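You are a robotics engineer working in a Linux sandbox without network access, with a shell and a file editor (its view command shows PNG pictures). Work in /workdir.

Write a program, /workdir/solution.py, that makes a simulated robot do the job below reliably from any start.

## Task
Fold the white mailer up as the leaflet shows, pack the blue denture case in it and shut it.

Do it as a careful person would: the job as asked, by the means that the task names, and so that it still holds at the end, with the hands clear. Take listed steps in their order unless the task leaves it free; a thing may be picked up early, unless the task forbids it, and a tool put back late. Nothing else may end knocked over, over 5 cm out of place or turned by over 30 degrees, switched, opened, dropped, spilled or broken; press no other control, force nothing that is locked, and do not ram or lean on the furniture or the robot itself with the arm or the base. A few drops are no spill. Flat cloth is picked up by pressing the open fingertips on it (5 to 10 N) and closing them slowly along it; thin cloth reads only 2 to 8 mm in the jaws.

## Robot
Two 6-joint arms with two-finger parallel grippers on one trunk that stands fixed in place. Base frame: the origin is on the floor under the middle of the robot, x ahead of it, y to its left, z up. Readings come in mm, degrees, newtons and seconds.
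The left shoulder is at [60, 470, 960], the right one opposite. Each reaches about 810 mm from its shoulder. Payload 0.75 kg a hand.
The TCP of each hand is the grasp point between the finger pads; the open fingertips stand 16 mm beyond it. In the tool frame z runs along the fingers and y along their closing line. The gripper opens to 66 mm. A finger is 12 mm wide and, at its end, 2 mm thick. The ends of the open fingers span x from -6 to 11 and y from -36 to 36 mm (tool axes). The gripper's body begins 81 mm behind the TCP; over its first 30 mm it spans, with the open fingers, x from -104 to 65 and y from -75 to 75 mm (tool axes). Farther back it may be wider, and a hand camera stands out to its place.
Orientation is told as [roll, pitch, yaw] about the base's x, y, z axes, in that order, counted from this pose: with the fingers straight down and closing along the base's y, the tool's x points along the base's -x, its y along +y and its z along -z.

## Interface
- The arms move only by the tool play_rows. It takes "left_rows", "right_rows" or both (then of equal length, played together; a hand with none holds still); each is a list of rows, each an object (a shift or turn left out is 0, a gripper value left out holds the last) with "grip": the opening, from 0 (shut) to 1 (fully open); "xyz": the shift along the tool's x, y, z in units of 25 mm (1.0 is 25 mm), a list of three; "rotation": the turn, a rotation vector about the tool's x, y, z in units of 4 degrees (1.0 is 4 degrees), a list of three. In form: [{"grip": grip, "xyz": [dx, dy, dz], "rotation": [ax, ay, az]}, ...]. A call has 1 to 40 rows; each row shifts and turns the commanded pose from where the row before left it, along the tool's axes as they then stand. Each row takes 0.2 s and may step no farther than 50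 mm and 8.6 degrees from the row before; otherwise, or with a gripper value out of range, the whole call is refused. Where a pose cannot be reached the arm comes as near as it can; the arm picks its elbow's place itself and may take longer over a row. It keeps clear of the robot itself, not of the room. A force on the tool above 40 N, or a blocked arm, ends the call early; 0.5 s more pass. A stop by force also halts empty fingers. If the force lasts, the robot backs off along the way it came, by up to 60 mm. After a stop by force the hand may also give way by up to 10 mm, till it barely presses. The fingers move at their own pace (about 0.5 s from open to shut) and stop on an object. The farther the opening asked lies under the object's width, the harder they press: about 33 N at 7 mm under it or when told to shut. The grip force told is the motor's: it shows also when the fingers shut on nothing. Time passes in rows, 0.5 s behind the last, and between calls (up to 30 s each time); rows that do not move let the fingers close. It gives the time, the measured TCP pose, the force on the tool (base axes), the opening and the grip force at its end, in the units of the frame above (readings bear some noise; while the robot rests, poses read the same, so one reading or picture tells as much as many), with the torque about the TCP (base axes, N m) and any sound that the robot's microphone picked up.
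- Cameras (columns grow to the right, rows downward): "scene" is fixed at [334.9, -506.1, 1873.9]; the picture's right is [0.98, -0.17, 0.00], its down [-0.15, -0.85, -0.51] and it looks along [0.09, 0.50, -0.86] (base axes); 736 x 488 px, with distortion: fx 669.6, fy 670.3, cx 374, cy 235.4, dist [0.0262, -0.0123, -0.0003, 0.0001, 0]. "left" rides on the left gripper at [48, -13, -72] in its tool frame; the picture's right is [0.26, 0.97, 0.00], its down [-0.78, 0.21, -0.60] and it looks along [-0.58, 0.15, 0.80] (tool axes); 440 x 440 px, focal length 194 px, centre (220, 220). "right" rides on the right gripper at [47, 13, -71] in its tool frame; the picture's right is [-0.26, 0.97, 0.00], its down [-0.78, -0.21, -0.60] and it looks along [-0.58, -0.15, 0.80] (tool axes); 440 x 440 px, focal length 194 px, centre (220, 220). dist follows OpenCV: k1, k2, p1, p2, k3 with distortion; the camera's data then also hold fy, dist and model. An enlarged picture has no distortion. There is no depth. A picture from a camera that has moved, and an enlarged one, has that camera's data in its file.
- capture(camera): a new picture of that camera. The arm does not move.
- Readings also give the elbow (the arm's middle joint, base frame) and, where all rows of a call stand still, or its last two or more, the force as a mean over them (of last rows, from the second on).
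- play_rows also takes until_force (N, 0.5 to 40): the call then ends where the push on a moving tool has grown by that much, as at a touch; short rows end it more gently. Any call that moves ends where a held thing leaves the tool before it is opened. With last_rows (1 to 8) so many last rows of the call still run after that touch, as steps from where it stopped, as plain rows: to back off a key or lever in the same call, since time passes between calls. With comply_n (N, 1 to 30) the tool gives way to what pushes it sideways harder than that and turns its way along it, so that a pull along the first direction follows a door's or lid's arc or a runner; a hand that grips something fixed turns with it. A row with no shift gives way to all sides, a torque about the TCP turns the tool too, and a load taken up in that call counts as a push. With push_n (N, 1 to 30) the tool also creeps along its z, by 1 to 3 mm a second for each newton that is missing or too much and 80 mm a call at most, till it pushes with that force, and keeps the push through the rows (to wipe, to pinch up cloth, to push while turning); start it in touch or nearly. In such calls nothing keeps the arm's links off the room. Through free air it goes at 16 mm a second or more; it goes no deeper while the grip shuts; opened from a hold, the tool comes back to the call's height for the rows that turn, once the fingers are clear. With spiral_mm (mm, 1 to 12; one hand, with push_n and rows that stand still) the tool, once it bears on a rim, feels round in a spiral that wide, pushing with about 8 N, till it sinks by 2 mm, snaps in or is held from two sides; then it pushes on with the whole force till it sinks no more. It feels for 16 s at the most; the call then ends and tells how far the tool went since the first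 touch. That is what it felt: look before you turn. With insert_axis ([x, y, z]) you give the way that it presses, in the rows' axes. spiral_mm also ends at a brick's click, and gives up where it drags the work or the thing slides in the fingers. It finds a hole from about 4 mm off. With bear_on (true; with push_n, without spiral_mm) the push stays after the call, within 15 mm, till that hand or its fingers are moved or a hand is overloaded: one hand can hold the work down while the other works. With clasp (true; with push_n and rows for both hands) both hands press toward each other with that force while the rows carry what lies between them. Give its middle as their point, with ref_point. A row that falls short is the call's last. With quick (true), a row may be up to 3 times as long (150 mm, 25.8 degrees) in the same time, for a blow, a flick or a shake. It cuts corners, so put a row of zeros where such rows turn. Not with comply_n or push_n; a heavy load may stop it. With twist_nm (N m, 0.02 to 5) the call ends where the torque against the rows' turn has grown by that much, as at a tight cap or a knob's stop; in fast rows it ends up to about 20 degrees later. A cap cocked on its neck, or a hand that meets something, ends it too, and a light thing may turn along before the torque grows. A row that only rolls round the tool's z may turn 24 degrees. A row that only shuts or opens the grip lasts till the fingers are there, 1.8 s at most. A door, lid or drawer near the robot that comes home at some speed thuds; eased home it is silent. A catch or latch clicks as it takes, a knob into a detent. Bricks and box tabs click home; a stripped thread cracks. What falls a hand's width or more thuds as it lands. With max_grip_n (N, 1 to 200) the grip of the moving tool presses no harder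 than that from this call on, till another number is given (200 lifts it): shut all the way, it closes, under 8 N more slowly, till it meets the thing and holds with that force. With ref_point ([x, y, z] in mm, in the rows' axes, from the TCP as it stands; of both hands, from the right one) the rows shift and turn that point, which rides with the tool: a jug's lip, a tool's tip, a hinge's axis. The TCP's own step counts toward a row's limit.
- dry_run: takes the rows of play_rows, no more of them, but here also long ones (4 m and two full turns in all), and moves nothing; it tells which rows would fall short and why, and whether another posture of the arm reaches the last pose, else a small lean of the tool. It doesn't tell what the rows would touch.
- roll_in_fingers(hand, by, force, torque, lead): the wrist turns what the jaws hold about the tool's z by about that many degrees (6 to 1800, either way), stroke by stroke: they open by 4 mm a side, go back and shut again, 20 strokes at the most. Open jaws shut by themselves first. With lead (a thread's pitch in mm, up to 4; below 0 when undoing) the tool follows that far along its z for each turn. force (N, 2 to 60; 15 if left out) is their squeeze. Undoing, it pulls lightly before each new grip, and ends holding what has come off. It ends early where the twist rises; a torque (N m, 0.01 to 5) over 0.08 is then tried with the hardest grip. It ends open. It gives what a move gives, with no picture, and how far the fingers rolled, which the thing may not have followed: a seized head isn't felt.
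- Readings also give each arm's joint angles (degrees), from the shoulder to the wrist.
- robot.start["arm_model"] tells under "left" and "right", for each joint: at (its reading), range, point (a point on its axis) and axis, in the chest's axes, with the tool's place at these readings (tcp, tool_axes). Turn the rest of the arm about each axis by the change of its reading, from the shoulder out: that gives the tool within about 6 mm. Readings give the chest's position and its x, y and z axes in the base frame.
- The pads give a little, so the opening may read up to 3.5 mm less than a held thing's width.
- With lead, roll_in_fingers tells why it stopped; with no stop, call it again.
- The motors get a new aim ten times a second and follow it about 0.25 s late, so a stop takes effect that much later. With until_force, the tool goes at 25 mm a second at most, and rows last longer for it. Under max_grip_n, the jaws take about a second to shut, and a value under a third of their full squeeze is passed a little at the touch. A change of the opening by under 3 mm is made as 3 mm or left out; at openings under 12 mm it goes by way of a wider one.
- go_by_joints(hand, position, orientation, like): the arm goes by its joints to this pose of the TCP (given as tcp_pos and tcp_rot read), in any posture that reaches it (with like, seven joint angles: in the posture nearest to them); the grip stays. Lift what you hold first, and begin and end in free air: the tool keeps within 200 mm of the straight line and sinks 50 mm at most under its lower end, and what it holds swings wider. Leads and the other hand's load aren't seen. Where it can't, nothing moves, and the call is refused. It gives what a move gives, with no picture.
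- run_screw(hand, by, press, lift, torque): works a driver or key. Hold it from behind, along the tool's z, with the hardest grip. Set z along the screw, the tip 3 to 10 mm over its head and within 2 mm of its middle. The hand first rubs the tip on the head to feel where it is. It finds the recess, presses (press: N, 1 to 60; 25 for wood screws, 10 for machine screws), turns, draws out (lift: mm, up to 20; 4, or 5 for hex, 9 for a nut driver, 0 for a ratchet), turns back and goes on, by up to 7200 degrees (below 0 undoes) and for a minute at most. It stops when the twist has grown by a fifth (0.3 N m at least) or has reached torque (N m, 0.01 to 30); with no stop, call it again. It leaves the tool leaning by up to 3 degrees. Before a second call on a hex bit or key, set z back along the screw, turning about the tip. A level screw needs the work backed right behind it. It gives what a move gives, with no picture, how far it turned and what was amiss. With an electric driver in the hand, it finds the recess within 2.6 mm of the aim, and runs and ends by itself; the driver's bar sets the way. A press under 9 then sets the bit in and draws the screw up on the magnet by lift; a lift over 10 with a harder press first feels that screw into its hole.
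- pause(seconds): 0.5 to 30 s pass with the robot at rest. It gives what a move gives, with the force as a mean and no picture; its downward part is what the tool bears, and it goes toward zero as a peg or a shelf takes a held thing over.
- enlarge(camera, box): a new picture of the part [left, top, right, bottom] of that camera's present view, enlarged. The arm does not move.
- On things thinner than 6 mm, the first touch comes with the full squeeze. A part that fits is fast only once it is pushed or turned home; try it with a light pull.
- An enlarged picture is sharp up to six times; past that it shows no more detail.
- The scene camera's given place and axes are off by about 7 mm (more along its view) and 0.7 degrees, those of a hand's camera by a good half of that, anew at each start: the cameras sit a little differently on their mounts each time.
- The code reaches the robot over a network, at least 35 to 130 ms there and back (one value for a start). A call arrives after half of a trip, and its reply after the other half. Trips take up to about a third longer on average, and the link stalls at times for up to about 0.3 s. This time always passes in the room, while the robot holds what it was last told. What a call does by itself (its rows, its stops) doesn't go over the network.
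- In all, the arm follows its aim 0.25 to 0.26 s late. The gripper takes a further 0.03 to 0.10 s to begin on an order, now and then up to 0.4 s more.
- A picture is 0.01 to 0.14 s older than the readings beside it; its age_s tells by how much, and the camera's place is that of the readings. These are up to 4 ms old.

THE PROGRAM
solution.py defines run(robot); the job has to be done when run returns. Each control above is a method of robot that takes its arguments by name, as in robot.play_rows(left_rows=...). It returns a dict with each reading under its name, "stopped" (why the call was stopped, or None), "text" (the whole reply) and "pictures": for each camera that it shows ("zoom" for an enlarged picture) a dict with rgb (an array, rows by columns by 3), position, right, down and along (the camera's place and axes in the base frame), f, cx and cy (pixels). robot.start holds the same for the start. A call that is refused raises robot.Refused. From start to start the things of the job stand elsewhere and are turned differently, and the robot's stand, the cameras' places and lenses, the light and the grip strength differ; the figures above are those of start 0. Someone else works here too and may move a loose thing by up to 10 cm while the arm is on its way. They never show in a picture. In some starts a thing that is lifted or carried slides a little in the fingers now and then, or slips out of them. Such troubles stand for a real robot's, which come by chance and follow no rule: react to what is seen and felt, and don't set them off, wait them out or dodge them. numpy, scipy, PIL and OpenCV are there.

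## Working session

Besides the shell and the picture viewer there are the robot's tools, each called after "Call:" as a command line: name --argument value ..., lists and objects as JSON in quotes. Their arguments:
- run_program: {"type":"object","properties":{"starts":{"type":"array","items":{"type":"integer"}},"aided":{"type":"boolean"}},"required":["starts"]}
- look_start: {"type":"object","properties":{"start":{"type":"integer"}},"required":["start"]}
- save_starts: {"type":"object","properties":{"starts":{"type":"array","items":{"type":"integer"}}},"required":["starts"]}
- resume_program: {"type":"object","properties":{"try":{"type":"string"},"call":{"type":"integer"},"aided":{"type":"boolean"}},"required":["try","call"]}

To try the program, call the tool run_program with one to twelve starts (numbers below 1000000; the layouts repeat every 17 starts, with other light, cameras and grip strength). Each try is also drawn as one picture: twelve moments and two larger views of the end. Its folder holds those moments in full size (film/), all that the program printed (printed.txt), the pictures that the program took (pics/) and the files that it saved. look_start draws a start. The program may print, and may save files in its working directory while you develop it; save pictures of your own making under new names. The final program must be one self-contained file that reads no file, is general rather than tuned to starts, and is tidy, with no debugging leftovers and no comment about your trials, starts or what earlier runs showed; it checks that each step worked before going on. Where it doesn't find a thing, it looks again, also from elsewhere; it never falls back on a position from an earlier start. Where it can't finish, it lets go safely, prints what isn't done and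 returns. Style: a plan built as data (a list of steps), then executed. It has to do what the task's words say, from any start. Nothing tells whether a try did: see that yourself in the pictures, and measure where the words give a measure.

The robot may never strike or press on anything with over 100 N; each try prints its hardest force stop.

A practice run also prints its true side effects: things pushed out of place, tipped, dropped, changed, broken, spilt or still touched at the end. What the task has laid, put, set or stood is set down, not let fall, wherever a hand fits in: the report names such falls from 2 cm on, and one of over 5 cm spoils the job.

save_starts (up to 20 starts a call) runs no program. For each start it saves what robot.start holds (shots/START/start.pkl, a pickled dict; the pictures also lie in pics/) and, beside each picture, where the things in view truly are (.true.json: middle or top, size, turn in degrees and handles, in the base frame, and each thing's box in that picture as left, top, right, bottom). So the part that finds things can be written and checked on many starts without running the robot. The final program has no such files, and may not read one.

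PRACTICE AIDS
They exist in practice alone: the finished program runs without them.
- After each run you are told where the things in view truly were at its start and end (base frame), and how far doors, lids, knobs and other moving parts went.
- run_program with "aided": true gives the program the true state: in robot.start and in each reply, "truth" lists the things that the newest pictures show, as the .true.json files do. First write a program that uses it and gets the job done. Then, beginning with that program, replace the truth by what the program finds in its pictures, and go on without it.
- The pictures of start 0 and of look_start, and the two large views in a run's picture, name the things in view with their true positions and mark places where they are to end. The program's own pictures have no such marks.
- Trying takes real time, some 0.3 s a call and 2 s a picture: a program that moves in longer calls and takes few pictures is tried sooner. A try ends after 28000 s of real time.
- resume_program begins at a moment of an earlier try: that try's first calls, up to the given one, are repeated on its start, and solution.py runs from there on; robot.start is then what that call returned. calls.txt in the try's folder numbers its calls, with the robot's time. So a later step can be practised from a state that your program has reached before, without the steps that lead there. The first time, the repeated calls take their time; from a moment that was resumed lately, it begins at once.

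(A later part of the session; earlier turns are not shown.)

```bash
cd /workdir && cat src/g_job.py; sed -n 1,230p src/h_steps.py
```

```text
# ---------------------------------------------------------------- handling the mailer

SIDE = {"left": -1, "right": 1}
OTHER = {"left": "right", "right": "left"}


def sided(vector, hand):
    """A point or offset that is given for the mailer's right side, on either side."""
    return np.array([SIDE[hand] * vector[0], *vector[1:]], float)


def sided_attitude(angles, hand):
    heading, lean, roll = angles
    return (heading, lean, roll) if hand == "right" else (180 - heading, lean, -roll)


def part_way(a, b, share):
    return tuple(np.add(a, share * np.subtract(b, a)))


def raised(tool, height):
    return pose(tool[:3, :3], tool[:3, 3] + height * UP)


@dataclass
class Key:
    """A moment of a fold: the creases' angles, the tool's attitude, opening and push, and how far its tip has slid."""
    angles: tuple
    attitude: tuple
    opening: float = 0.0
    force: float = 0.0
    slide: float = 0.0


def between_keys(keys, step=9.0):
    out = [keys[0]]
    for a, b in zip(keys, keys[1:]):
        count = int(np.ceil(max(1, np.abs(np.subtract(b.angles, a.angles)).sum() / step, abs(b.slide - a.slide) / 5,
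                                abs(b.opening - a.opening) / 22)))
        for share in np.arange(1, count + 1) / count:
            out.append(Key(*(np.add(u, np.subtract(v, u) * share) for u, v in zip(vars(a).values(), vars(b).values()))))
    return out


class Bench:
    """The arms at work, with what is known of the mailer's place, its creases and the case."""

    def __init__(self, robot):
        self.rig = Rig(robot)
        self.eyes = Eyes(self.rig)
        self.room = self.box = self.case = None
        self.angles = dict.fromkeys(CREASES, 0.0)
        self.bent, self.unsure = set(), []
        self.seen_at = self.case_seen_at = None
        self.busy, self.taken_from = set(), None
        self.pressed, self.clicks_before = set(), dict.fromkeys(HANDS, 0)

    # -------- looking

    def expect(self, angles):
        """Notes where some creases are about to go; the next look seeks them over their whole range."""
        self.angles = {**self.angles, **angles}
        self.bent.update(angles)
        self.unsure += [name for name in angles if name not in self.unsure and not name.endswith(("top", "inner"))]

    def look(self):
        """Measures the mailer's place and its creases anew, unless the arms have rested since the last look."""
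        if self.seen_at != self.rig.calls:
            self.box, angles, _ = self.eyes.track(self.box, self.angles, self.unsure)
            self.angles = {name: angles[name] if name in self.bent else 0.0 for name in CREASES}
            self.unsure, self.seen_at = [], self.rig.calls

    def confirm(self, within=4.5):
        """The mailer must still be where the hands take it to be."""
        box = self.box
        self.look()
        far, turned = gap(box, self.box)
        if far > within or turned > within / 1.5:
            raise Failure("the mailer has been moved")
        self.box = box

    def in_box(self, case):
        return (np.abs(place(inverse(self.box), case[:3, 3])[:2]) < (FLOOR_X, FLOOR_Y)).all()

    def see_case(self, view):
        """Measures the case's place in a picture; false if it is not plainly in view."""
        def hidden(points):
            return hidden_by_panels(frames_of(self.box, self.angles), points, view.frame[:3, 3])[1:].any(0)

        case, miss = find_case(view, self.box[2, 3], hidden)
        if case is not None and self.in_box(case):
            case, miss = find_case(view, self.box[2, 3] + CARD, hidden, 1.8)
        if miss < 3.5:
            self.case, self.case_seen_at = case, self.rig.calls
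        return miss < 3.5

    # -------- poses

    def at(self, point, axes, tip=TIP):
        """The tool pose that puts a fingertip at a point; point and axes are in the mailer frame."""
        return self.box @ pose(axes, np.asarray(point, float) - axes @ tip)

    def resting(self, point, angles, opening=0.0):
        return self.box @ touching(np.array(point, float), attitude(*angles), opening)

    def shifted(self, tool, offset):
        return pose(tool[:3, :3], tool[:3, 3] + self.box[:3, :3] @ offset)

    def backward(self, tool):
        return -self.box[:3, :3].T @ tool[:3, 2]

    def frame(self, panel, **angles):
        return panel_frames({**self.angles, **angles})[panel]

    def touch(self, panel, spot, angles, key, finger):
        """The way point at which a finger just touches a panel's outer face, with its tip over a spot of it."""
        frame = self.frame(panel, **angles)
        axes, tip = attitude(*key.attitude), fingertip(finger, key.opening)
        flat = (finger_edges(finger, key.opening) - tip) @ axes.T @ frame[:3, :3] + (*spot, 0.0)
        depth = flat[inside_outline(PANELS[panel][3], flat), 2].max()
        return Way(self.at(place(frame, (*spot, -depth)), axes, tip), key.force * self.box[:3, :3] @ frame[:3, 2],
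                   pace=12.0, opening=key.opening)

    def arc(self, panel, spot, creases, keys, finger=0, sliding=None):
        """Way points for bending a panel; unless told otherwise, the tip slides away from its crease."""
        sliding = np.array(sliding or PANELS[panel][2])
        return [self.touch(panel, spot + key.slide * sliding, dict(zip(creases, key.angles)), key, finger)
                for key in between_keys(keys)]

    def on_front_wall(self, x, angle, sway, roll, radius=26.0):
        """The tool pose for holding the front wall from above, swayed in the wall's plane."""
        frame = self.frame("front", front=angle)
        along = frame[:3, :3] @ (np.sin(np.radians(sway)), np.cos(np.radians(sway)), 0.0)
        return self.at(place(frame, (x, -FLOOR_Y - radius, CARD / 2)), aim(along, roll * frame[:3, 2]))

    def tipped(self, axis, pivot, degrees):
        r = turn(unit(axis), degrees)
        return self.box @ pose(r, pivot - r @ pivot)

    # -------- moves

    def wait(self, seconds):
        self.rig.take(self.rig.robot.pause(seconds=seconds))

    def sweep(self, hand, q, opening=None):
        """Through free air to a posture, in as low an arch as keeps clear of the mailer."""
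        arm, points = self.rig.arms[hand], box_points(self.box, self.angles)
        width = max(arm.width, opening or 0.0)

        def spare(joints):
            links = arm_points(hand, joints)[1][:4, None]
            return min(hand_gap(forward(hand, joints), points, width), np.linalg.norm(links - points, axis=2).min() - ARM_RADIUS)

        wanted = min(22.0, spare(arm.goal) - 2, spare(q) - 2)
        traces = [arm.sweep(q, opening, lift) for lift in (0, 30, 60, 100, 150)]
        self.rig.play({hand: max(traces, key=lambda trace: min(wanted, *(spare(row[0]) for row in trace)))})

    def travel(self, hand, tool, opening=None, tip=TIP):
        """Through free air to a pose."""
        q = easy_posture(hand, within_reach(hand, tool, tip))
        if q is None:
            raise Failure(f"the {hand} arm cannot reach its work")
        self.rig.arms[hand].point = tip
        self.sweep(hand, q, opening)

    def approach(self, hand, tool, offsets, opening, tip=TIP, check=None):
        """Come up to a pose by way of places beside it, and stop exactly at the last of them."""
        stops = [self.shifted(tool, offset) for offset in offsets]
        self.travel(hand, stops[0], opening, tip)
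        if check or not self.busy:
            (check or self.confirm)()
        self.busy.add(hand)
        self.rig.move(hand, *(Way(stop) for stop in stops[1:]))
        if np.linalg.norm(self.rig.arms[hand].miss()) > 14:
            raise Failure(f"something is in the {hand} hand's way")
        self.rig.settle(hand)

    def withdraw(self, hand, offsets, rest=True):
        start = self.rig.arms[hand].aimed
        self.rig.move(hand, *(Way(self.shifted(start, offset), pace=20.0) for offset in offsets))
        self.busy.discard(hand)
        if rest:
            self.rest(hand)

    def rest(self, hand):
        self.sweep(hand, self.rig.arms[hand].home)

    def press(self, hand, tool, force, opening=0.0, check=None):
        """Set the fingertips down on something flat."""
        back = self.backward(tool)
        self.approach(hand, tool, [90 * back + (0, 0, 20), 8 * back], opening, check=check)
        self.rig.move(hand, Way(tool, pace=5.0), Way(tool, -force * UP))

    def unpress(self, hand, rest=True):
        self.withdraw(hand, [(0, 0, 0), (0, 0, 5), 90 * self.backward(self.rig.arms[hand].aimed) + (0, 0, 20)], rest)

    def grip(self, hand, tool, opening=26.0, back=80.0):
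        away = self.backward(tool)
        self.approach(hand, tool, [(back + 30) * away, 12 * away], opening)
        self.rig.move(hand, Way(tool, pace=8.0))
        self.rig.move(hand, Way(tool, opening=0.0), Way(tool), Way(tool))

    def ungrip(self, hand, opening=24.0, back=100.0, rest=True):
        tool = self.rig.arms[hand].aimed
        self.rig.move(hand, Way(tool), Way(tool, opening=opening), Way(tool))
        self.withdraw(hand, [back * self.backward(tool)], rest)

    def bear(self, hand, force):
        self.rig.move(hand, Way(self.rig.arms[hand].aimed, -force * UP))

    def carry(self, hand, boxes, share=1.0):
        """Take the held mailer through some poses; the hand makes only a share of their turn."""
        tool = self.rig.arms[hand].aimed
        ends = [box @ inverse(self.box) @ tool for box in boxes]
        self.rig.move(hand, *(Way(pose(blend(tool, end, share)[:3, :3], end[:3, 3]), pace=20.0) for end in ends))
        self.box = boxes[-1]


# ---------------------------------------------------------------- sliding things into place

def dragging(tools, force):
    """Way points that press down and lean against the friction of what is slid along."""
    return [Way(b, force * (0.3 * unit(b[:3, 3] - a[:3, 3] + 1e-6) - UP), pace=99.0) for a, b in zip(tools, tools[1:])]


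def slide_blank(bench, goal):
    """One stroke of both hands toward a goal."""
    start = bench.box
    end, hands = bench.room.blank_stroke(start, bench.room.blank_route(start, goal)[1])
    poses = between(start, end, int(max(1, np.max(np.divide(gap(start, end), (10, 3))))))
    tools = {hand: [touching(place(at, (*spot, CARD)), axes) for at in poses] for hand, (spot, axes) in hands.items()}
    for hand in HANDS:
        bench.press(hand, tools[hand][0], 6)
    bench.confirm(14)
    bench.rig.follow_together({hand: dragging(tools[hand], 6) for hand in HANDS}, 3, 3)
    bench.box = end
    for hand in HANDS:
        bench.unpress(hand)


def confirm_case(bench, hand):
    case = bench.case
    if not bench.see_case(bench.eyes.hand_view(hand)):
        raise Failure("the case is not where it was")
    turned = wrap(2 * (bearing(bench.case[:, 0]) - bearing(case[:, 0]))) / 2
    bench.case = level(*bench.case[:3, 3], bearing(case[:, 0]) + turned)
    if gap(case, bench.case)[0] > 10 or abs(turned) > 12:
        raise Failure("the case has been moved")


def slide_case(bench, goal, tall=None):
    start = bench.case
    _, (first, *_), hand = bench.room.case_stroke(start, goal, tall)
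    bench.press(hand, first, 8, 38.0, lambda: confirm_case(bench, hand))
    if bench.rig.arms[hand].miss()[2] > 8:
        raise Failure("the fingers have missed the case")
    poses = between(start, goal, int(max(2, np.max(np.divide(gap(start, goal), (8, 4))))))
    bench.rig.follow(hand, dragging([at @ inverse(start) @ first for at in poses], 8), 3)
    bench.unpress(hand)


def clear_case(bench):
    slide_case(bench, bench.room.case_parking(bench.case, bench.box), box_points(bench.box, bench.angles))


# ---------------------------------------------------------------- the front and back walls

def spare_room(bench, hand, tools):
    """The least room that an arm has in some poses."""
    postures = [easy_posture(hand, tool) for tool in tools]
    if any(q is None for q in postures) or np.abs(np.diff(postures, axis=0)).max() > 90:
        return -99.0
    return min(room(hand, q, bench.box[2, 3]) for q in postures)


FRONT_FOLDS = {  # by the folding hand: its lower finger, its first and last attitude, and the attitude of the other hand
    "right": (-1, (128, 53, 100), (127, 53, 104), (-40, 34, 0)),
    "left": (1, (92, 53, -88), (92, 53, -88), (-105, 37, 0)),
}


def fold_front(bench):
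    """The wall overhangs the bench's edge: one finger comes up under it and bends it well past upright."""
    hand = "right" if bench.box[0, 0] > 0 else "left"
    finger, low, high, holding = FRONT_FOLDS[hand]

    def arc(*keys):
        return bench.arc("front", (35, -90), ["front"], keys, finger)

    bench.press(OTHER[hand], bench.resting((-26, 14, CARD), holding), 20)
    ways = arc(Key((0,), low, 36), Key((15,), low, 36, 3), Key((140,), high, 36, 4))
    bench.approach(hand, ways[0].tool, [(30, -40, 90), (20, -35, -3), (0, 0, -6)], 36, fingertip(finger, 36))
    bench.expect({"front": 80})
    bench.rig.follow(hand, ways, 3, 4)
    bench.wait(14)
    bench.rig.move(hand, *arc(Key((140,), high, 36), Key((78,), high, 36)))
    bench.withdraw(hand, [(5, -20, 8), (20, -30, 80)])
    bench.unpress(OTHER[hand])


def raise_back(bench):
    """The blank is tipped by its front wall, so that a finger gets under the lid and lifts it."""
    bench.grip("right", bench.on_front_wall(24, bench.angles["front"], -5, 1))
    bench.look()
    spot, low, high = (-56, 152), (-24, 60, -92), (-42, 60, -30)
    ways = bench.arc("lid", spot, ["back"], [Key((7,), low, 60), Key((15,), low, 60, 0.5), Key((86,), high, 60, 1.5)], 1)
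    under, out = bench.at((*spot, 5), attitude(*low), fingertip(1, 60)), -turn_z(low[0])[:, 0]
    stops = [bench.shifted(under, offset) for offset in (100 * out + (0, 0, 70), 75 * out + (0, 0, 3))]
    tips = [bench.tipped((-1, 0, 0), np.array([0.0, 251.0, 0.0]), degrees) for degrees in (0, 5, 10, 15)]
    bench.carry("right", tips[1:], 0.6)
    bench.travel("left", stops[0], 60, fingertip(1, 60))
    bench.busy.add("left")
    bench.rig.move("left", Way(stops[1]))
    bench.rig.settle("left")
    bench.rig.move("left", Way(under, pace=12.0))
    bench.carry("right", tips[2::-1], 0.6)
    bench.ungrip("right", rest=False)
    bench.press("right", bench.resting((45, -2, CARD), (120, 23, 120)), 20)
    bench.expect({"back": 47})
    bench.bent.add("lid")
    bench.rig.follow("left", ways, 3, 4)
    bench.wait(10)
    bench.rig.move("left", *bench.arc("lid", spot, ["back"], [Key((86,), high, 60), Key((40,), part_way(low, high, 0.4), 60)], 1))
    away = bench.backward(bench.rig.arms["left"].aimed)
    bench.withdraw("left", [75 * away, 90 * away + (0, 0, 40)])
    bench.unpress("right")


def fold_back(bench):
    bench.press("right", bench.resting((165, 20, CARD), (128, 38, 0)), 22)
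    spot, low, high = (-48, 158), (-41, 67, -14), (-43, 45, -18)
    first = min(bench.angles["back"] - 3, 55)
    ways = bench.arc("lid", spot, ["back"], [Key((first,), low), Key((60,), low, 0, 1.5), Key((145,), high, 0, 2)])
    away = bench.backward(ways[0].tool)
    bench.approach("left", ways[0].tool, [110 * away + (-20, 0, 60), 90 * away + (0, 8, -6), (0, 8, -6)], 0)
    bench.expect({"back": 81})
    bench.rig.follow("left", ways, 3, 4)
    bench.wait(14)
    bench.rig.move("left", *bench.arc("lid", spot, ["back"], [Key((145,), high), Key((76,), part_way(low, high, 0.2))]))
    bench.withdraw("left", [(-20, 15, 0), (-110, 30, 70)])
    bench.unpress("right")


def front_hold(bench, hand):
    side = SIDE[hand]
    return bench.on_front_wall(30 * side, bench.angles["front"], -15 * side, side)


def carry_to(bench, goal):
    """One hand draws the mailer by its front wall to a place, or as far toward it as it can."""
    def spare(hand, end):
        tool = inverse(bench.box) @ front_hold(bench, hand)
        return min(12.0, spare_room(bench, hand, [at @ tool for at in (raised(bench.box, 80), *between(bench.box, end, 4))]))

    ends = [blend(bench.box, goal, share) for share in (1.0, 0.7, 0.4)]
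    end = next((end for end in ends if max(spare(hand, end) for hand in HANDS) > 4), goal)
    hand = max(("right", "left"), key=lambda hand: spare(hand, end))
    bench.grip(hand, front_hold(bench, hand))
    bench.look()
    bench.carry(hand, [raised(at, 1.5) for at in between(bench.box, end, 5)] + [end])
    bench.ungrip(hand)


# ---------------------------------------------------------------- the ears and the side walls

EARS = {  # the spot pushed, three attitudes on the way, and the offsets for coming and for going
    "back": ((111, 76), ((195, 45, 28), (180, 50, 40), (172, 56, 55)), ((60, 15, 90), (30, 8, 15), (0, 4, 0)), (70, -10, 90)),
    "front": ((109, -80), ((172, 40, 180), (180, 40, 180), (186, 40, 180)), ((30, -15, 70), (0, -4, 0)), (40, -10, 70)),
}


def fold_ear(bench, hand, wall):
    ear = f"{hand} {wall} ear"
    spot, attitudes, coming, going = EARS[wall]
    spot, (a, b, c) = sided(spot, hand), (sided_attitude(angles, hand) for angles in attitudes)
    ways = bench.arc(ear, spot, [ear], [Key((-4,), a), Key((12,), a, 0, 1), Key((85,), b, 0, 1.5), Key((152,), c, 0, 2)])
    bench.approach(hand, ways[0].tool, [sided(offset, hand) for offset in coming], 0)
    bench.expect({ear: 90, "back": bench.angles["back"]})
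    bench.rig.follow(hand, ways, 2, 4)
    bench.wait(8)
    bench.rig.move(hand, *bench.arc(ear, spot, [ear], [Key((152,), c), Key((85,), b), Key((76,), b)]))
    bench.withdraw(hand, [sided((20, 0, 15), hand), sided(going, hand)])


def fold_ears(bench, hand):
    bench.grip(OTHER[hand], front_hold(bench, OTHER[hand]))
    bench.bear(OTHER[hand], 10)
    for wall in EARS:
        if not ear_in(bench, hand, wall):
            bench.look()
            fold_ear(bench, hand, wall)
    bench.ungrip(OTHER[hand])


def ear_in(bench, hand, wall):
    return bench.angles[f"{hand} {wall} ear"] > 72


def nudge_back(bench, hand):
    """The back wall has crept outward; pushed upright again, it brings its ears down to the floor."""
    angles = sided_attitude((220, 50, 60), hand)
    ways = bench.arc(hand + " wing", sided((92, 142), hand), ["back"], [Key((58,), angles), Key((93,), angles, 0, 0.5)])
    bench.approach(hand, ways[0].tool, [sided((60, -10, 50), hand), sided((30, 0, 15), hand), (0, 0, 0)], 0)
    bench.rig.move(hand, *ways)
    bench.expect({"back": 82})
    bench.withdraw(hand, [(0, 20, 0), sided((50, 15, 20), hand)], rest=False)


ROLLING = ((182, 46, 13), (187, 36, -59), (147, 24, -118), (137, 22, -138), (121, 18, -149), (100, 15, -170))


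def rolling_ways(bench, hand):
    """One finger raises the side wall and rolls it over the ears, while the other opens to straddle it."""
    a, b, c, d, e, f = (sided_attitude(angles, hand) for angles in ROLLING)
    keys = [Key((17, 6, 6), a, 0, 0.3), Key((88, 10, 8), b, 0, 0.7, -10), Key((90, 20, 10), part_way(b, c, 0.4), 0, 1.4, -14),
            Key((90, 55, 12), c, 66, 2.0, -16), Key((90, 92, 14), d, 66, 3.0, -16), Key((90, 90, 26), d, 66, 1.5, -6),
            Key((90, 90, 45), e, 62, 1.5, -2), Key((90, 90, 72), f, 38, 1.5, 2), Key((90, 88, 77), f, 36, 1.5, 10)]
    creases = side_creases(hand)
    return bench.arc(creases[2], sided((171, -5), hand), creases, keys, -SIDE[hand])


def gathering_ways(bench, hand):
    """For a rolled wall that has sprung out: one finger pushes it upright, and the other comes down on its inner part."""
    wide, e, f = (sided_attitude(angles, hand) for angles in ((146, 32, -122), *ROLLING[4:]))
    outer = hand + " outer"
    keys = [Key((bench.angles[outer] - 9,), wide, 66, 0, 10), Key((90,), wide, 66, 1.5, 6), Key((90,), part_way(wide, e, 0.5), 50, 1),
            Key((90,), e, 46, 0.5, -8), Key((90,), f, 36, 0, -23)]
    return bench.arc(outer, sided((114, -5), hand), [outer], keys, SIDE[hand])


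def get_under_side(bench, hand):
    """The mailer is tipped by its front wall, so that a finger gets under the flat side wall."""
    side, holder = SIDE[hand], OTHER[hand]
    first = rolling_ways(bench, hand)[0].tool
    stops = [bench.shifted(first, sided(offset, hand)) for offset in ((60, 5, 50), (45, 5, -2), (-3, 0, -2))]
    tips = [bench.tipped((-0.7, -side, 0), sided((-FLOOR_X, FLOOR_Y, 0), hand), degrees) for degrees in (0, 5, 10, 16)]
    bench.carry(holder, tips[1:])
    bench.travel(hand, stops[0], 0, fingertip(-side, 0))
    bench.busy.add(hand)
    bench.rig.move(hand, Way(stops[1]), Way(stops[2], pace=15.0))
    bench.rig.settle(hand)
    bench.carry(holder, tips[2::-1])
    bench.bear(holder, 15)
    if bench.angles[hand + " outer"] < 15:
        bench.angles.update(zip(side_creases(hand), (15, 7, 6)))
    bench.look()
```

```bash
cd /workdir && sed -n 231,604p src/h_steps.py
```

```text
def pinch_side(bench, hand):
    """The fingers that straddle the rolled wall pinch it upright, which leads its tab over the floor to the slot.
    Then they rock inward, so that the inner finger draws the tab down into it."""
    rig, arm, side = bench.rig, bench.rig.arms[hand], SIDE[hand]
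    tool = inverse(bench.box) @ arm.aimed

    def pinch(lean, height):
        return bench.at((74.5 * side, place(tool, TIP)[1], height), turn((0, -side, 0), lean) @ tool[:3, :3])

    for height in (14, 10):
        rig.move(hand, Way(pinch(-3, height), opening=36), Way(pinch(-3, height), opening=0), *[Way(pinch(-3, height))] * 4)
        if arm.width < 12.5:
            break
    for lean in (-3, 1, 5, 8, 10):
        if not has_clicked(bench, hand):
            rig.move(hand, *[Way(pinch(lean, height), -13 * UP)] * 2)
    last = arm.aimed
    rig.move(hand, *[Way(last, -4 * UP)] * 2, Way(last, -4 * UP, opening=30), Way(last), Way(pinch(0, height + 3)))
    bench.withdraw(hand, [70 * bench.backward(tool)])


def has_clicked(bench, hand):
    return bench.rig.clicks > bench.clicks_before[hand]


def roll_side(bench, hand):
    holder, bench.clicks_before[hand] = OTHER[hand], bench.rig.clicks
    bench.pressed.discard(hand)
    if bench.angles["back"] < 80:
        bench.bear(holder, 10)
        nudge_back(bench, hand)
        bench.bear(holder, 0)
    if bench.angles[hand + " top"] + bench.angles[hand + " inner"] < 60:
        get_under_side(bench, hand)
        ways = rolling_ways(bench, hand)
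    else:
        bench.bear(holder, 15)
        bench.look()
        ways = gathering_ways(bench, hand)
        away = bench.backward(ways[0].tool)
        bench.approach(hand, ways[0].tool, [90 * away, 5 * away], 66, fingertip(SIDE[hand], 66))
    bench.expect({**dict(zip(side_creases(hand), LOCKED)), "back": 89})
    bench.rig.follow(hand, ways, 3, 3)
    pinch_side(bench, hand)
    bench.look()


def fold_side(bench, hand):
    side, holder = SIDE[hand], OTHER[hand]
    bench.grip(holder, bench.on_front_wall(-40 * side, bench.angles["front"], 21 * side, -side, 35))
    bench.angles["front"] = 89
    bench.rig.move(holder, Way(bench.on_front_wall(-40 * side, 89, 21 * side, -side, 35)))
    if not is_locked(bench.angles, hand):
        roll_side(bench, hand)
    if is_locked(bench.angles, hand):
        press_top(bench, hand)
        leave_top(bench, hand)
    bench.ungrip(holder)


def press_top(bench, hand):
    """Lay the shut fingers across a side wall's top and press on it, harder and harder until its tab has clicked home."""
    rig, side, axes = bench.rig, SIDE[hand], attitude(*sided_attitude((172, 50, 0), hand))
    edges = (finger_edges(0, 0, np.arange(0, 40, 0.5)) - TIP) @ axes.T + (62 * side, -16, 0)
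    top = bench.at((62 * side, -16, 56.3 - edges[np.abs(side * edges[:, 0] - 75) < 5, 2].min()), axes)
    bench.approach(hand, top, [sided((20, 0, 50), hand), (0, 0, 8)], 0)
    push = bench.box[:3, :3] @ (-0.2 * side, 0, -1)
    extra = rig.lean(hand, top, 17 * push)
    for force in (21, 25, 29):
        if not has_clicked(bench, hand):
            rig.move(hand, *[Way(top, force * push + extra)] * 3)
    bench.pressed.add(hand)


def leave_top(bench, hand):
    bench.withdraw(hand, [(0, 0, 0), (0, 0, 10), sided((30, 0, 50), hand)])


# ---------------------------------------------------------------- the tuck, the case and the wings

def on_tuck(bench, lid, tuck):
    frame, sway = bench.frame("tuck", lid=lid, tuck=tuck), np.radians(60)
    axes = aim(frame[:3, :3] @ (-np.sin(sway), -np.cos(sway), 0), -frame[:3, 2])
    return Way(bench.at(place(frame, (42, TUCK_Y + 23, CARD / 2)), axes), pace=12.0)


def fold_tuck(bench):
    press_top(bench, "right")
    leave_top(bench, "right")
    bench.look()
    press_top(bench, "left")
    bench.look()
    start = bench.angles["lid"], bench.angles["tuck"]
    bench.grip("right", on_tuck(bench, *start).tool, 40, 30)
    bench.expect({"tuck": 66})
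    bench.angles["lid"] = -10
    bench.rig.follow("right", [on_tuck(bench, *part_way(start, (-29, 120), t)) for t in np.linspace(0, 1, 15)], 3, 4)
    bench.wait(8)
    bench.rig.move("right", *(on_tuck(bench, *part_way((-29, 120), (-14, 68), t)) for t in np.linspace(0, 1, 7)))
    bench.ungrip("right", 30, 60)
    leave_top(bench, "left")


def grip_on_case(lean, height, roll=180):
    """The tool's pose in the case's frame, with the fingers on its long sides and their tips at a height."""
    axes = attitude(90, lean, roll)
    return pose(axes, height * UP - axes @ TIP)


CASE_GRIP = grip_on_case(25, 13)
CASE_MIDDLE = np.array([0.0, 3.5])
INTO_BOX = ((105, -17, 69), (0, -17, 66), (0, -2, 33), (0, 3, CARD))


def can_carry(bench, cases, grip, tall):
    """Whether the right hand can take the case through some poses in one smooth move, clear of the mailer."""
    poses = [at for a, b in zip(cases, cases[1:]) for at in between(a, b, 4)]
    postures = [easy_posture("right", at @ grip) for at in poses]
    if any(q is None for q in postures) or np.abs(np.diff(postures, axis=0)).max() > 60:
        return False
    return all(room("right", q, bench.room.height + 20) > 2 and hand_gap(at @ grip, tall) > 10
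               and (np.abs(place(inverse(at), tall) - (0, 0, 14)) > (34, 45, 20)).any(1).all() for q, at in zip(postures, poses))


def way_to_box(bench, case, tall):
    """Poses by which the case is carried round the lid to the box's right wall; None if it cannot be taken as it lies."""
    x, y, height = INTO_BOX[0]
    corner = bench.box @ level(np.clip(place(inverse(bench.box), case[:3, 3])[0] - 10, x, 170), 5, height, 0)
    for flip in (0, 180):
        start = slid(case, (0, 0, flip))
        cases = [start, raised(start, height), corner, bench.box @ level(x, y, height, 0)]
        if can_carry(bench, cases, CASE_GRIP, tall):
            return cases
    return None


def lifting_grip(bench, case, goal, tall):
    """A grip by which the case can be lifted over to another pose on the bench; None if there is none."""
    grips = (level(0, 0, 0, flip) @ grip_on_case(lean, 13, roll) for lean in (20, 8, 35) for roll in (0, 180) for flip in (0, 180))
    return next((grip for grip in grips if can_carry(bench, [raised(case, 80), case, goal, raised(goal, 80)], grip, tall)), None)


def packing_places(bench):
    """The nearest poses on the bench from which the case can surely be packed."""
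    room_, case, tall = bench.room, bench.case, box_points(bench.box, bench.angles)
    free = np.minimum(room_.free, clearance(room_.chart, blank_cover(room_.chart, [bench.box], ["floor", "back"])))
    turns = [wrap(2 * (bearing(bench.box[:, 0]) - bearing(case[:, 0]) + off)) / 2 for off in (8, -4, -16)]
    options = [(at, spare, room_.crowding(free, [case, at], CASE_RING, 10))
               for at, spare in room_.case_places(case, free, turns) if spare > 8 and in_reach(at, 50)]
    places = sorted(((np.dot(gap(case, at), (1.0, 0.5)) + 4 * max(0.0, 20 - spare) + 3 * max(0.0, 48 - room_.inset(at[:3, 3]))
                      + 6 * crowding, at) for at, spare, crowding in options if crowding < 35), key=lambda option: option[0])
    errors = ((0, 0, 0), (5, 5, 5), (-5, -5, -5), (5, -5, 5), (-5, 5, -5))
    return list(islice((at for _, at in places if all(way_to_box(bench, slid(at, error), tall) for error in errors)), 40))[::3]


def fetch_case(bench):
    """Lifts or slides the case toward where it can be packed from; if need be, the mailer first makes way for the hand."""
    case, places = bench.case, packing_places(bench)
    for shift in (0, 50, 100, 150):
        aside = slid(bench.box, (-shift, 0, 0))
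        tall = box_points(aside, bench.angles)
        for share in (1.0, 0.5, 0.0):
            goals = [pose(blend(case, at, share)[:3, :3], at[:3, 3]) for at in places]
            goals = [goal for goal in goals if share == 1 or gap(case, goal)[0] > 45 or gap(case, goal)[1] > 15]
            lifts = ((lift_case, goal, lifting_grip(bench, case, goal, tall)) for goal in goals)
            slides = ((slide_case, goal, tall if bench.room.case_stroke(case, goal, tall)[0] > 2 else None) for goal in goals)
            for action, goal, means in (option for options in (lifts, slides) for option in options if option[2] is not None):
                if shift:
                    carry_to(bench, aside)
                    bench.look()
                return action(bench, goal, means)
    raise Failure("the case cannot be brought within reach")


def holds_case(bench, hand):
    arm = bench.rig.arms[hand]
    return arm.opening == 0 and abs(arm.width - CASE_WIDTH) < 4


def check_hold(bench):
    if not holds_case(bench, "right"):
        raise Failure("the case is not in the fingers")


def take_case(bench, grip):
    """The right hand looks at the case from above and grips it; gives the tool's pose."""
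    bench.travel("right", raised(bench.case @ grip, 80), 66)
    confirm_case(bench, "right")
    rig, pick = bench.rig, bench.case @ grip
    bench.busy.add("right")
    rig.move("right", Way(raised(pick, 30)))
    rig.settle("right")
    confirm_case(bench, "right")
    rig.move("right", Way(pick, pace=10.0))
    rig.move("right", Way(pick, opening=0), *[Way(pick)] * 5, max_grip_n=15)
    check_hold(bench)
    bench.taken_from = pick
    return pick


def set_case_down(bench, tool):
    check_hold(bench)
    bench.rig.settle("right")
    bench.rig.move("right", Way(raised(tool, 1), pace=8.0), Way(tool))
    if bench.rig.arms["right"].miss()[2] < -8 and tool is not bench.taken_from:
        raise Failure("the case has come down on something")
    bench.taken_from = None
    bench.rig.move("right", Way(tool, opening=66), Way(tool), Way(tool), max_grip_n=200)


def put_case_back(bench):
    tool, pick = bench.rig.arms["right"].aimed, bench.taken_from
    bench.rig.move("right", Way(raised(tool, max(0.0, pick[2, 3] + 70 - tool[2, 3]))), Way(raised(pick, 70)), Way(raised(pick, 25)))
    set_case_down(bench, pick)


def lift_case(bench, goal, grip):
    pick = take_case(bench, grip)
    bench.rig.move("right", Way(raised(pick, 24), pace=12.0), Way(raised(goal @ grip, 24)))
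    set_case_down(bench, goal @ grip)
    bench.withdraw("right", [(0, 0, 80)])


def pack_case(bench):
    cases = way_to_box(bench, bench.case, box_points(bench.box, bench.angles))
    if cases is None:
        return fetch_case(bench)
    pick = take_case(bench, inverse(bench.case) @ cases[0] @ CASE_GRIP)
    bench.rig.move("right", Way(raised(pick, INTO_BOX[0][2]), pace=15.0), Way(cases[2] @ CASE_GRIP))
    bench.look()
    *above, put = (bench.box @ level(*spot, 0) @ CASE_GRIP for spot in INTO_BOX)
    bench.rig.settle("right")
    bench.rig.move("right", *(Way(tool) for tool in above))
    set_case_down(bench, put)
    bench.withdraw("right", [(0, -12, 45), (0, -60, 70)])


def on_case(bench, hand, opening=30, turned=0.0):
    """Two fingertips come down over the packed case; gives the pose in which they touch its top."""
    middle = place(inverse(bench.box) @ bench.case, CASE_HEIGHT * UP)
    top = bench.resting(middle + (0, 2, 0), np.add(sided_attitude((102, 27, 180), hand), (turned, 0, 0)), opening)
    bench.approach(hand, top, [sided((50, -75, 65), hand), sided((10, -30, 50), hand), (0, 0, 8)], opening)
    return top


def leave_case(bench, hand):
    bench.withdraw(hand, [(0, 0, 0), (0, 0, 10), sided((10, -30, 40), hand), sided((50, -75, 55), hand)])


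def centre_case(bench, spot, askew):
    """The left fingertips drag the case to the middle of the box, and square to it."""
    turned = np.clip(-askew, -24, 24)
    top = on_case(bench, "left", 42, 8 - turned / 2)
    goal = bench.box @ level(*CASE_MIDDLE, 0, turned) @ level(*-spot, 0, 0) @ inverse(bench.box) @ top
    bench.rig.lean("left", top, -8 * UP)
    bench.rig.follow("left", dragging(between(top, goal, 6), 8))
    leave_case(bench, "left")


def turning_grip(bench, angle, spot, rise=0.0, tilt=None):
    """The left hand's pose round the case when that is turned so far from lying across the box.
    The farther it is turned, the more the hand has to tilt away from the lid."""
    tilt = 7 * np.sin(np.radians(angle)) ** 6 if tilt is None else tilt
    case = pose(turn((1, 0, 0), tilt) @ turn_z(angle), (*spot, CARD + 26 * np.sin(np.radians(tilt)) + rise))
    return bench.box @ case @ grip_on_case(12, 18)


def leave_box(bench, angle, spot):
    """The left fingers let go of the case, and shut above it so as not to wedge between the walls."""
    def at(dy, rise, tilt):
        return turning_grip(bench, angle, np.add(spot, (0, dy)), rise, tilt)

    rig, down, up = bench.rig, bench.rig.arms["left"].aimed, at(-4.5, 14, 9)
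    rig.move("left", Way(down, opening=63), Way(down), Way(down), max_grip_n=200)
    rig.move("left", Way(at(-1, 7, 8), pace=5.0), Way(up, pace=5.0), Way(up), Way(up, opening=0), Way(up), Way(at(-11.5, 10, 20)))
    if rig.arms["left"].width > 2:
        raise Failure("the left fingers have caught on something")
    bench.withdraw("left", [(0, -27, 20), (-20, -70, 55)])


def turn_case(bench):
    """The case goes in across the box, for want of room. Here it is turned to lie along it, clear of the tuck."""
    rig, case = bench.rig, inverse(bench.box) @ bench.case
    spot, angle = case[:2, 3], wrap(2 * bearing(case[:, 0])) / 2
    if not -33 < angle < 50 or abs(spot[0]) > 16:
        return centre_case(bench, spot, angle if -50 < angle < 50 else angle - 90 * np.sign(angle))
    bench.approach("left", turning_grip(bench, angle, spot - (0, 2), 20, 13), [(-20, -55, 52), (0, -13, 19), (0, 0, 0)], 0)
    over, take = turning_grip(bench, angle, spot, 14, 4), turning_grip(bench, angle, spot)
    rig.move("left", Way(over, pace=8.0), Way(over, opening=66), Way(over), Way(over))
    rig.settle("left")
    rig.move("left", Way(take, pace=8.0))
    rig.move("left", Way(take, opening=0), *[Way(take)] * 5, max_grip_n=15)
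    if holds_case(bench, "left"):
        rig.follow("left", [Way(turning_grip(bench, angle + share * (96 - angle), part_way(spot, (7, 9), min(1, 2 * share)), 2))
                            for share in np.linspace(0, 1, 13)], 4, 1)
        angle, spot = 96, (7, 8.5)
        rig.move("left", *[Way(turning_grip(bench, angle, spot, -0.5))] * 2)
    leave_box(bench, angle, spot)


def fold_wing(bench, hand):
    """The push begins low on the wing, or the lid would give way first and jam the wing on the side wall."""
    bench.rig.lean(OTHER[hand], on_case(bench, OTHER[hand]), -20 * UP)
    bench.look()
    wing, spot = hand + " wing", sided((101, 152), hand)
    a, b, c = (sided_attitude(angles, hand) for angles in ((185, 50, 47), (172, 50, 21), (163, 52, 35)))
    keys = [Key((bench.angles[wing] - 7, bench.angles["lid"]), a, 0, 0, -13), Key((42, -2), part_way(a, b, 0.4), 0, 2, -12),
            Key((90, -6), b, 0, 2), Key((146, -18), c, 0, 1.5)]
    ways = bench.arc(wing, spot, [wing, "lid"], keys, sliding=(0, 1))
    bench.approach(hand, ways[0].tool, [sided((70, 10, 40), hand), sided((40, 8, 15), hand), (0, 5, 0)], 0)
    bench.expect({wing: 86, "lid": -7})
    bench.rig.follow(hand, ways)
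    bench.wait(8)
    bench.rig.move(hand, *bench.arc(wing, spot, [wing, "lid"], [Key((146, -18), c), Key((90, -14), b), Key((76, -14), b)]))
    bench.withdraw(hand, [sided((20, 0, 15), hand), sided((70, -10, 50), hand)])
    leave_case(bench, OTHER[hand])


# ---------------------------------------------------------------- shutting the lid

def cupping(lean):
    """The left hand's attitude over the lid: swayed to the left, and leaning toward the back."""
    axes = turn((1, 0, 0), lean) @ attitude(0, 20, 0)
    heading, tilt = bearing(axes[:, 2]), np.degrees(np.arccos(-axes[2, 2]))
    return heading, tilt, bearing((attitude(heading, tilt, 0).T @ axes)[:, 0])


def cup(bench, x, key):
    """The front fingertip lies on the tuck and the rear one just off the lid; gives the way point and the lean."""
    (lid, tuck), (radius, clear) = key.angles, key.attitude
    frame = bench.frame("lid", lid=lid)
    front = place(bench.frame("tuck", lid=lid, tuck=tuck), (x, TUCK_Y + radius, 0))
    across = -clear - place(inverse(frame), front)[2]
    chord = across * frame[:3, 2] - np.sqrt(max(key.opening ** 2 - across ** 2, 0)) * frame[:3, 1]
    lean = max(4, np.degrees(np.arctan2(chord[2], chord[1]))) if lid > 5 else 5
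    tool = bench.at(front + (0, 0, 2), attitude(*cupping(lean)), fingertip(-1, key.opening))
    return Way(tool, -key.force * bench.box[:3, :3] @ frame[:3, 1], 12.0, key.opening), lean


def hold_side(bench):
    axes = attitude(180, 37, 180)
    ends = (finger_edges(0, 30, np.zeros(1)) - TIP) @ axes.T
    top = bench.at((80, -22, 55) - ends[ends[:, 2] < ends[:, 2].min() + 0.01].mean(0), axes)
    bench.approach("right", top, [(50, -10, 40), (0, 0, 8)], 30)
    bench.rig.lean("right", top, bench.box[:3, :3] @ (-4, 0, -15))


CUPPING = (((0, 76), (30, 5)), ((12, 110), (30, 5)), ((30, 117), (30, 4)), ((45, 119), (30, 2)), ((62, 118), (29, 1)),
           ((69, 112), (25, 0)), ((77, 100), (17, -1)))


def shut_lid(bench):
    """The open fingers cup the tuck and lead it in behind the front wall; then one presses the lid down."""
    hold_side(bench)
    bench.look()
    rig, x, lid, tuck = bench.rig, -12, bench.angles["lid"], bench.angles["tuck"]
    stages = [(angles, spots) for angles, spots in CUPPING if angles[0] > lid + 4] or CUPPING[-1:]
    keys = [Key((lid, tuck - 8), stages[0][1], 36)] + [Key(angles, spots, 36, 2) for angles, spots in stages]
    ways, leans = zip(*(cup(bench, x, key) for key in between_keys(keys)))
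    bench.approach("left", ways[0].tool, [(0, -30, 30), (0, 0, 5)], 36, fingertip(-1, 36))
    bench.expect({"lid": 90, "tuck": 90})
    rig.follow("left", ways)
    spot = x, place(inverse(bench.box @ bench.frame("lid", lid=77)) @ ways[-1].tool, fingertip(1, 36))[1]
    rig.arms["left"].point = fingertip(1, 66)
    keys = [Key((angle,), cupping(leans[-1] - less), opening, 2)
            for angle, less, opening in ((78, 0, 36), (78, 3, 46), (78, 6, 56), (79, 8, 66))] + [Key((91,), cupping(6), 66, 4)]
    ways = [bench.touch("lid", spot, {"lid": key.angles[0]}, key, 1) for key in between_keys(keys, 4)]
    rig.follow("left", ways, 2, 8)
    for force in (10, 18):
        rig.move("left", *[Way(ways[-1].tool, -force * UP)] * 3)
    bench.withdraw("left", [(0, 0, 0), (0, 0, 8), (0, 0, 38), (0, -30, 118)])
    bench.withdraw("right", [(0, 0, 0), (3, 0, 10), (50, -10, 40)])
```

```bash
cd /workdir && cat dev/har.py dev/ed.py dev/pp.sh; python3 -m pyflakes --version; ls runs | tail -8; df -h . | tail -1
```

```text
# ================= development harness
import pickle,time,inspect,base64,zlib,traceback,copy
np.set_printoptions(precision=1,suppress=True,linewidth=220)
USE_TRUTH=True; RESUME=None; STOP=None; AFTER=None
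def key(n): return n.replace('white mailer ','').replace('wall top','top').replace(' wall','').replace('lid wing','wing').replace(' flap','')
def short(n): return ''.join(w[0] for w in n.split()) if ' ' in n else n
class Logged:
    def __init__(s,r):
        s._r=r; s.start=r.start; s.Refused=r.Refused; s.log=[]; s.n=0; s.last=r.start; s.truth={}; s.looks=[]; s.shown={}; s.b=None; s.G=None; s.events=[]; s._t(r.start)
    def _t(s,r):
        for t in r.get('truth',[]): s.truth[key(t['name'])]=t
    def state(s):
        d={short(k):round(t['now']) for k,t in s.truth.items() if 'now' in t}
        for k,n in(('white mailer','M'),('blue denture case','C')):
            if k in s.truth: t=s.truth[k]; d[n]=tuple(round(v) for v in(*t['centre'],t['yaw'],t['tilt']))
        return d
    def __getattr__(s,name):
        f=getattr(s._r,name)
        def call(**kw):
            r=f(**kw); s.n+=1; s._t(r)
            if 'left_tcp_pos' in r: s.last=r
            fr=[x for x in inspect.stack(0)[1:] if x.function not in('<lambda>','<genexpr>','play','take','call')]; fr=fr[:[x.function for x in fr].index('carry_out')] if any(x.function=='carry_out' for x in fr) else fr[:2]
            fr=[x for x in fr if x.function not in('act','move','dev_close','dev_track','close_up','follow_together','sweep','dev_cal')]; where='<'.join(x.function for x in fr[:2])
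            s.log.append(dict(n=s.n,name=name,kw=kw,where=where,reply={k:v for k,v in r.items() if k!='pictures'}))
            extra=[l for l in r['text'].split('\n') if l and not l.startswith(('time_s','left_','right_','chest','left joints','right joints','stops so far'))]
            if name in('capture','enlarge') or extra and 'as much as was asked' in extra[0]: extra=''
            d=s.state(); ch=' '.join(f'{k}={v}'.replace(' ','') for k,v in d.items() if s.shown.get(k)!=v); s.shown=d; arms=''
            if s.b is not None and s.b.box is not None and name=='play_rows':
                iB=inverse(s.b.box)
                for h in s.b.busy:
                    a=copy.copy(s.b.rig.arms[h]); a.read(r); arms+=f" {h[0]}:e{iB[:3,:3]@-a.miss()} F{(iB[:3,:3]@a.force).round()} w{a.width:.0f}"
            print(f'[{s.n}] {s.last["time_s"]:.0f}s {name[:4]} {where}{arms} {ch}',*(['>>',extra] if extra else []))
            if extra: s.events.append(f'{s.n}:{extra[0][:50]}')
            return r
        return call
def true_box(L):
    m=L.truth['white mailer']; return level(*m['centre'][:2],740.,m['yaw'])
real_track=getattr(Eyes,'track',None); real_cal=calibrate; real_close=Eyes.close_up
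def dev_close(self,*a):
    v=real_close(self,*a); self.last_view=(self.rig.robot.n,v); return v
Eyes.close_up=dev_close
def dev_track(self,box,angles,creases):
    L=self.rig.robot; t0=time.process_time()
    if real_track: got=real_track(self,box,angles,creases)
    else: got=None; self.close_up(box_points(box,angles))
    n,v=self.last_view; true=None
    if 'white mailer' in L.truth: true=(L.G@true_box(L),{**angles,**{k:t['now'] for k,t in L.truth.items() if k in angles and 'now' in t}})
    L.looks.append(dict(n=n,frame=v.frame,box=box,angles=dict(angles),creases=creases,arms={h:(a.joints,a.width) for h,a in self.rig.arms.items()},true=true,got=got,busy=set(L.b.busy),where=L.log[-1]['where'],tilt=L.truth.get('white mailer',{}).get('tilt'),case=L.truth.get('blue denture case')))
    if got and true:
        D=inverse(true[0])@got[0]; print('    track err',D[:2,3],round(bearing(D[:,0]),1),{short(k):round(got[1][k]-true[1][k]) for k in angles if k in creases or abs(got[1][k]-true[1][k])>10},f'q{got[2]:.2f}',round(time.process_time()-t0,1))
    elif got: print('    track',got[0][:2,3],round(bearing(got[0][:,0]),1),{short(k):round(got[1][k]) for k in creases},f'q{got[2]:.2f}')
    r=true if USE_TRUTH else got
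    return r[0],dict(r[1]),1.
Eyes.track=dev_track
def dev_cal(b,count):
    real_cal(b,count); L=b.rig.robot
    if 'white mailer' in L.truth: L.G=b.box@inverse(true_box(L))
    print('   cal',len(b.eyes.sights),len(b.eyes.lies),b.box[:3,3],round(bearing(b.box[:,0]),1),*[a.offsets for a in b.rig.arms.values()])
for s_ in PLAN:
    if s_.act is real_cal: s_.act=dev_cal
real_see=Bench.see_case
def dev_see(self,view):
    ok=real_see(self,view); L=self.rig.robot; c=L.truth.get('blue denture case')
    if ok and c and L.G is not None:
        D=inverse(L.G@level(*c['centre'][:2],740,c['yaw']))@self.case; print('    case err',D[:2,3],round(float(wrap(2*bearing(D[:,0]))/2)))
    else: print('    case seen',ok)
    return ok
Bench.see_case=dev_see
ACTS=[]
def _wrap(step,tag):
    f=step.act
    def act(*a): ACTS.append(tag); print('  -- act',tag,step.name); return f(*a)
    step.act=act
for k_,s_ in enumerate(PLAN): _wrap(s_,k_)
_wrap(ASLANT,'E'); _wrap(CLEAR_OF_FLAPS,'C')
def snapshot(b):
    L=b.rig.robot; e=copy.copy(b.eyes); e.rig=None; e.last_view=None; e.__dict__.pop('recent',None)
    def slim(v): v=copy.copy(v); v.rgb=v.grey=None; return v
    e.scene=slim(e.scene); e.lenses={h:slim(v) for h,v in e.lenses.items()}; e.sights=[]; e.scene_views=[]
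    R=copy.copy(b.room)
    if R: R.chart=copy.copy(R.chart); R.chart.rgb=R.chart.light=R.chart.slope=None; R.free=R.free.round(); R.known=R.known.round()
    def plain(o):
        if isinstance(o,(View,Chart,Room,Eyes,Arm)): return ('OBJ',type(o).__name__,{k:plain(v) for k,v in vars(o).items()})
        if isinstance(o,dict): return {k:plain(v) for k,v in o.items()}
        return o
    return zlib.compress(pickle.dumps(plain(dict(eyes=e,room=R,arms=b.rig.arms,box=b.box,case=b.case,angles=b.angles,bent=b.bent,G=getattr(L,'G',None),n=L.n,truth=L.truth))))
def restore(L,blob):
    def rich(o):
        if isinstance(o,tuple) and len(o)==3 and isinstance(o[0],str) and o[0]=='OBJ':
            x=globals()[o[1]].__new__(globals()[o[1]]); x.__dict__.update({k:rich(v) for k,v in o[2].items()}); return x
        if isinstance(o,dict): return {k:rich(v) for k,v in o.items()}
        return o
    S=rich(pickle.loads(zlib.decompress(base64.b64decode(blob)))); b=Bench.__new__(Bench); b.rig=Rig.__new__(Rig); b.rig.robot=L; b.rig.arms=S['arms']; b.eyes=S['eyes']; b.eyes.rig=b.rig
    b.room,b.box,b.case,b.angles,b.busy=S['room'],S['box'],S['case'],dict(S['angles']),set(); b.pressed={h for h in HANDS if is_locked(b.angles,h)}; b.clicks_before={h:-(h in b.pressed) for h in HANDS}; b.taken_from=None; b.rig.clicks=b.rig.calls=0; b.unsure=[]; b.seen_at=b.case_seen_at=None; b.bent=S.get('bent',{k for k,v in b.angles.items() if abs(v)>8}|{'lid'}); L.G=S['G']; L.n=S['n']; L.truth={**S['truth'],**L.truth}; return b
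def run(robot):
    L=Logged(robot); snaps={}; done=[]; first=0; t0=time.process_time()
    try:
        if RESUME: first=RESUME[0]; b=restore(L,RESUME[1])
        else: b=Bench(L)
        L.b=b
        for k,step in list(enumerate(PLAN))[first:STOP]:
            snaps[k]=(L.n,snapshot(b)); n0=L.n; print(f'==== {k} {step.name} at call {L.n}'); ACTS.clear()
            trouble=carry_out(b,step); done.append(f'{k}@{n0}'+('' if ACTS==[k] else '('+','.join(map(str,ACTS))+')'))
            if k==2 and b.room: print('   room',b.room.overhang[:2,3],round(bearing(b.room.overhang[:,0]),1),b.room.work[:2,3])
            if trouble: done.append('FAILED '+step.name+': '+trouble); break
        else:
            snaps[k+1]=(L.n,snapshot(b))
            if AFTER: AFTER(b)
    except Exception: traceback.print_exc(); done.append('CRASH '+traceback.format_exc()[-400:])
    finally:
        pickle.dump(dict(log=L.log,looks=L.looks,snaps=snaps),open('log.pkl','wb'))
        print(' '*2500); print(*done,'| calls',L.n,'t',round(L.last['time_s']),'cpu',round(time.process_time()-t0),'|',*[e for e in L.events if 'click' not in e][-6:])
def sub(f,a,b,n=1):
    f=f if '/' in f else __import__('glob').glob('/workdir/src/'+f+'*.py')[0]
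    s=open(f).read(); assert a in s,(f,a); open(f,'w').write(s.replace(a,b) if n==0 else s.replace(a,b,n))
def cut(f,a,b,new):
    f=f if '/' in f else __import__('glob').glob('/workdir/src/'+f+'*.py')[0]
    s=open(f).read(); i=s.index(a); j=s.index(b,i+1) if b else len(s); open(f,'w').write(s[:i]+new+s[j:])
#!/bin/bash
# pp.sh RUN firststep laststep : compact log
d=$(ls -d runs/$1* | head -1)
sed -n "/==== $2 /,/==== $(( ${3:-$2} + 1 )) /p" $d/printed.txt | grep -v -E "^ *$|settle<| enla | capt |rest[^=]*$|travel[^=]*$|approach[^=]*$" | sed -E 's/ [0-9]+s (play|paus) / /; s/  +/ /g; s/\[ /[/g; s/\. / /g; s/\.\]/]/g; s/ w0//g' | ( [ -n "$4" ] && sed -E "s/ $4:e\[[^]]*\] F\[[^]]*\]( w[0-9]+)?//" || cat ) | cut -c1-200
066_start46
066_start49
067_start47
067_start50
067_start56
067_start57
067_start63
067_start66
/dev/vda        252G  4.5G   77G   6% /
python3.13: No module named pyflakes
```

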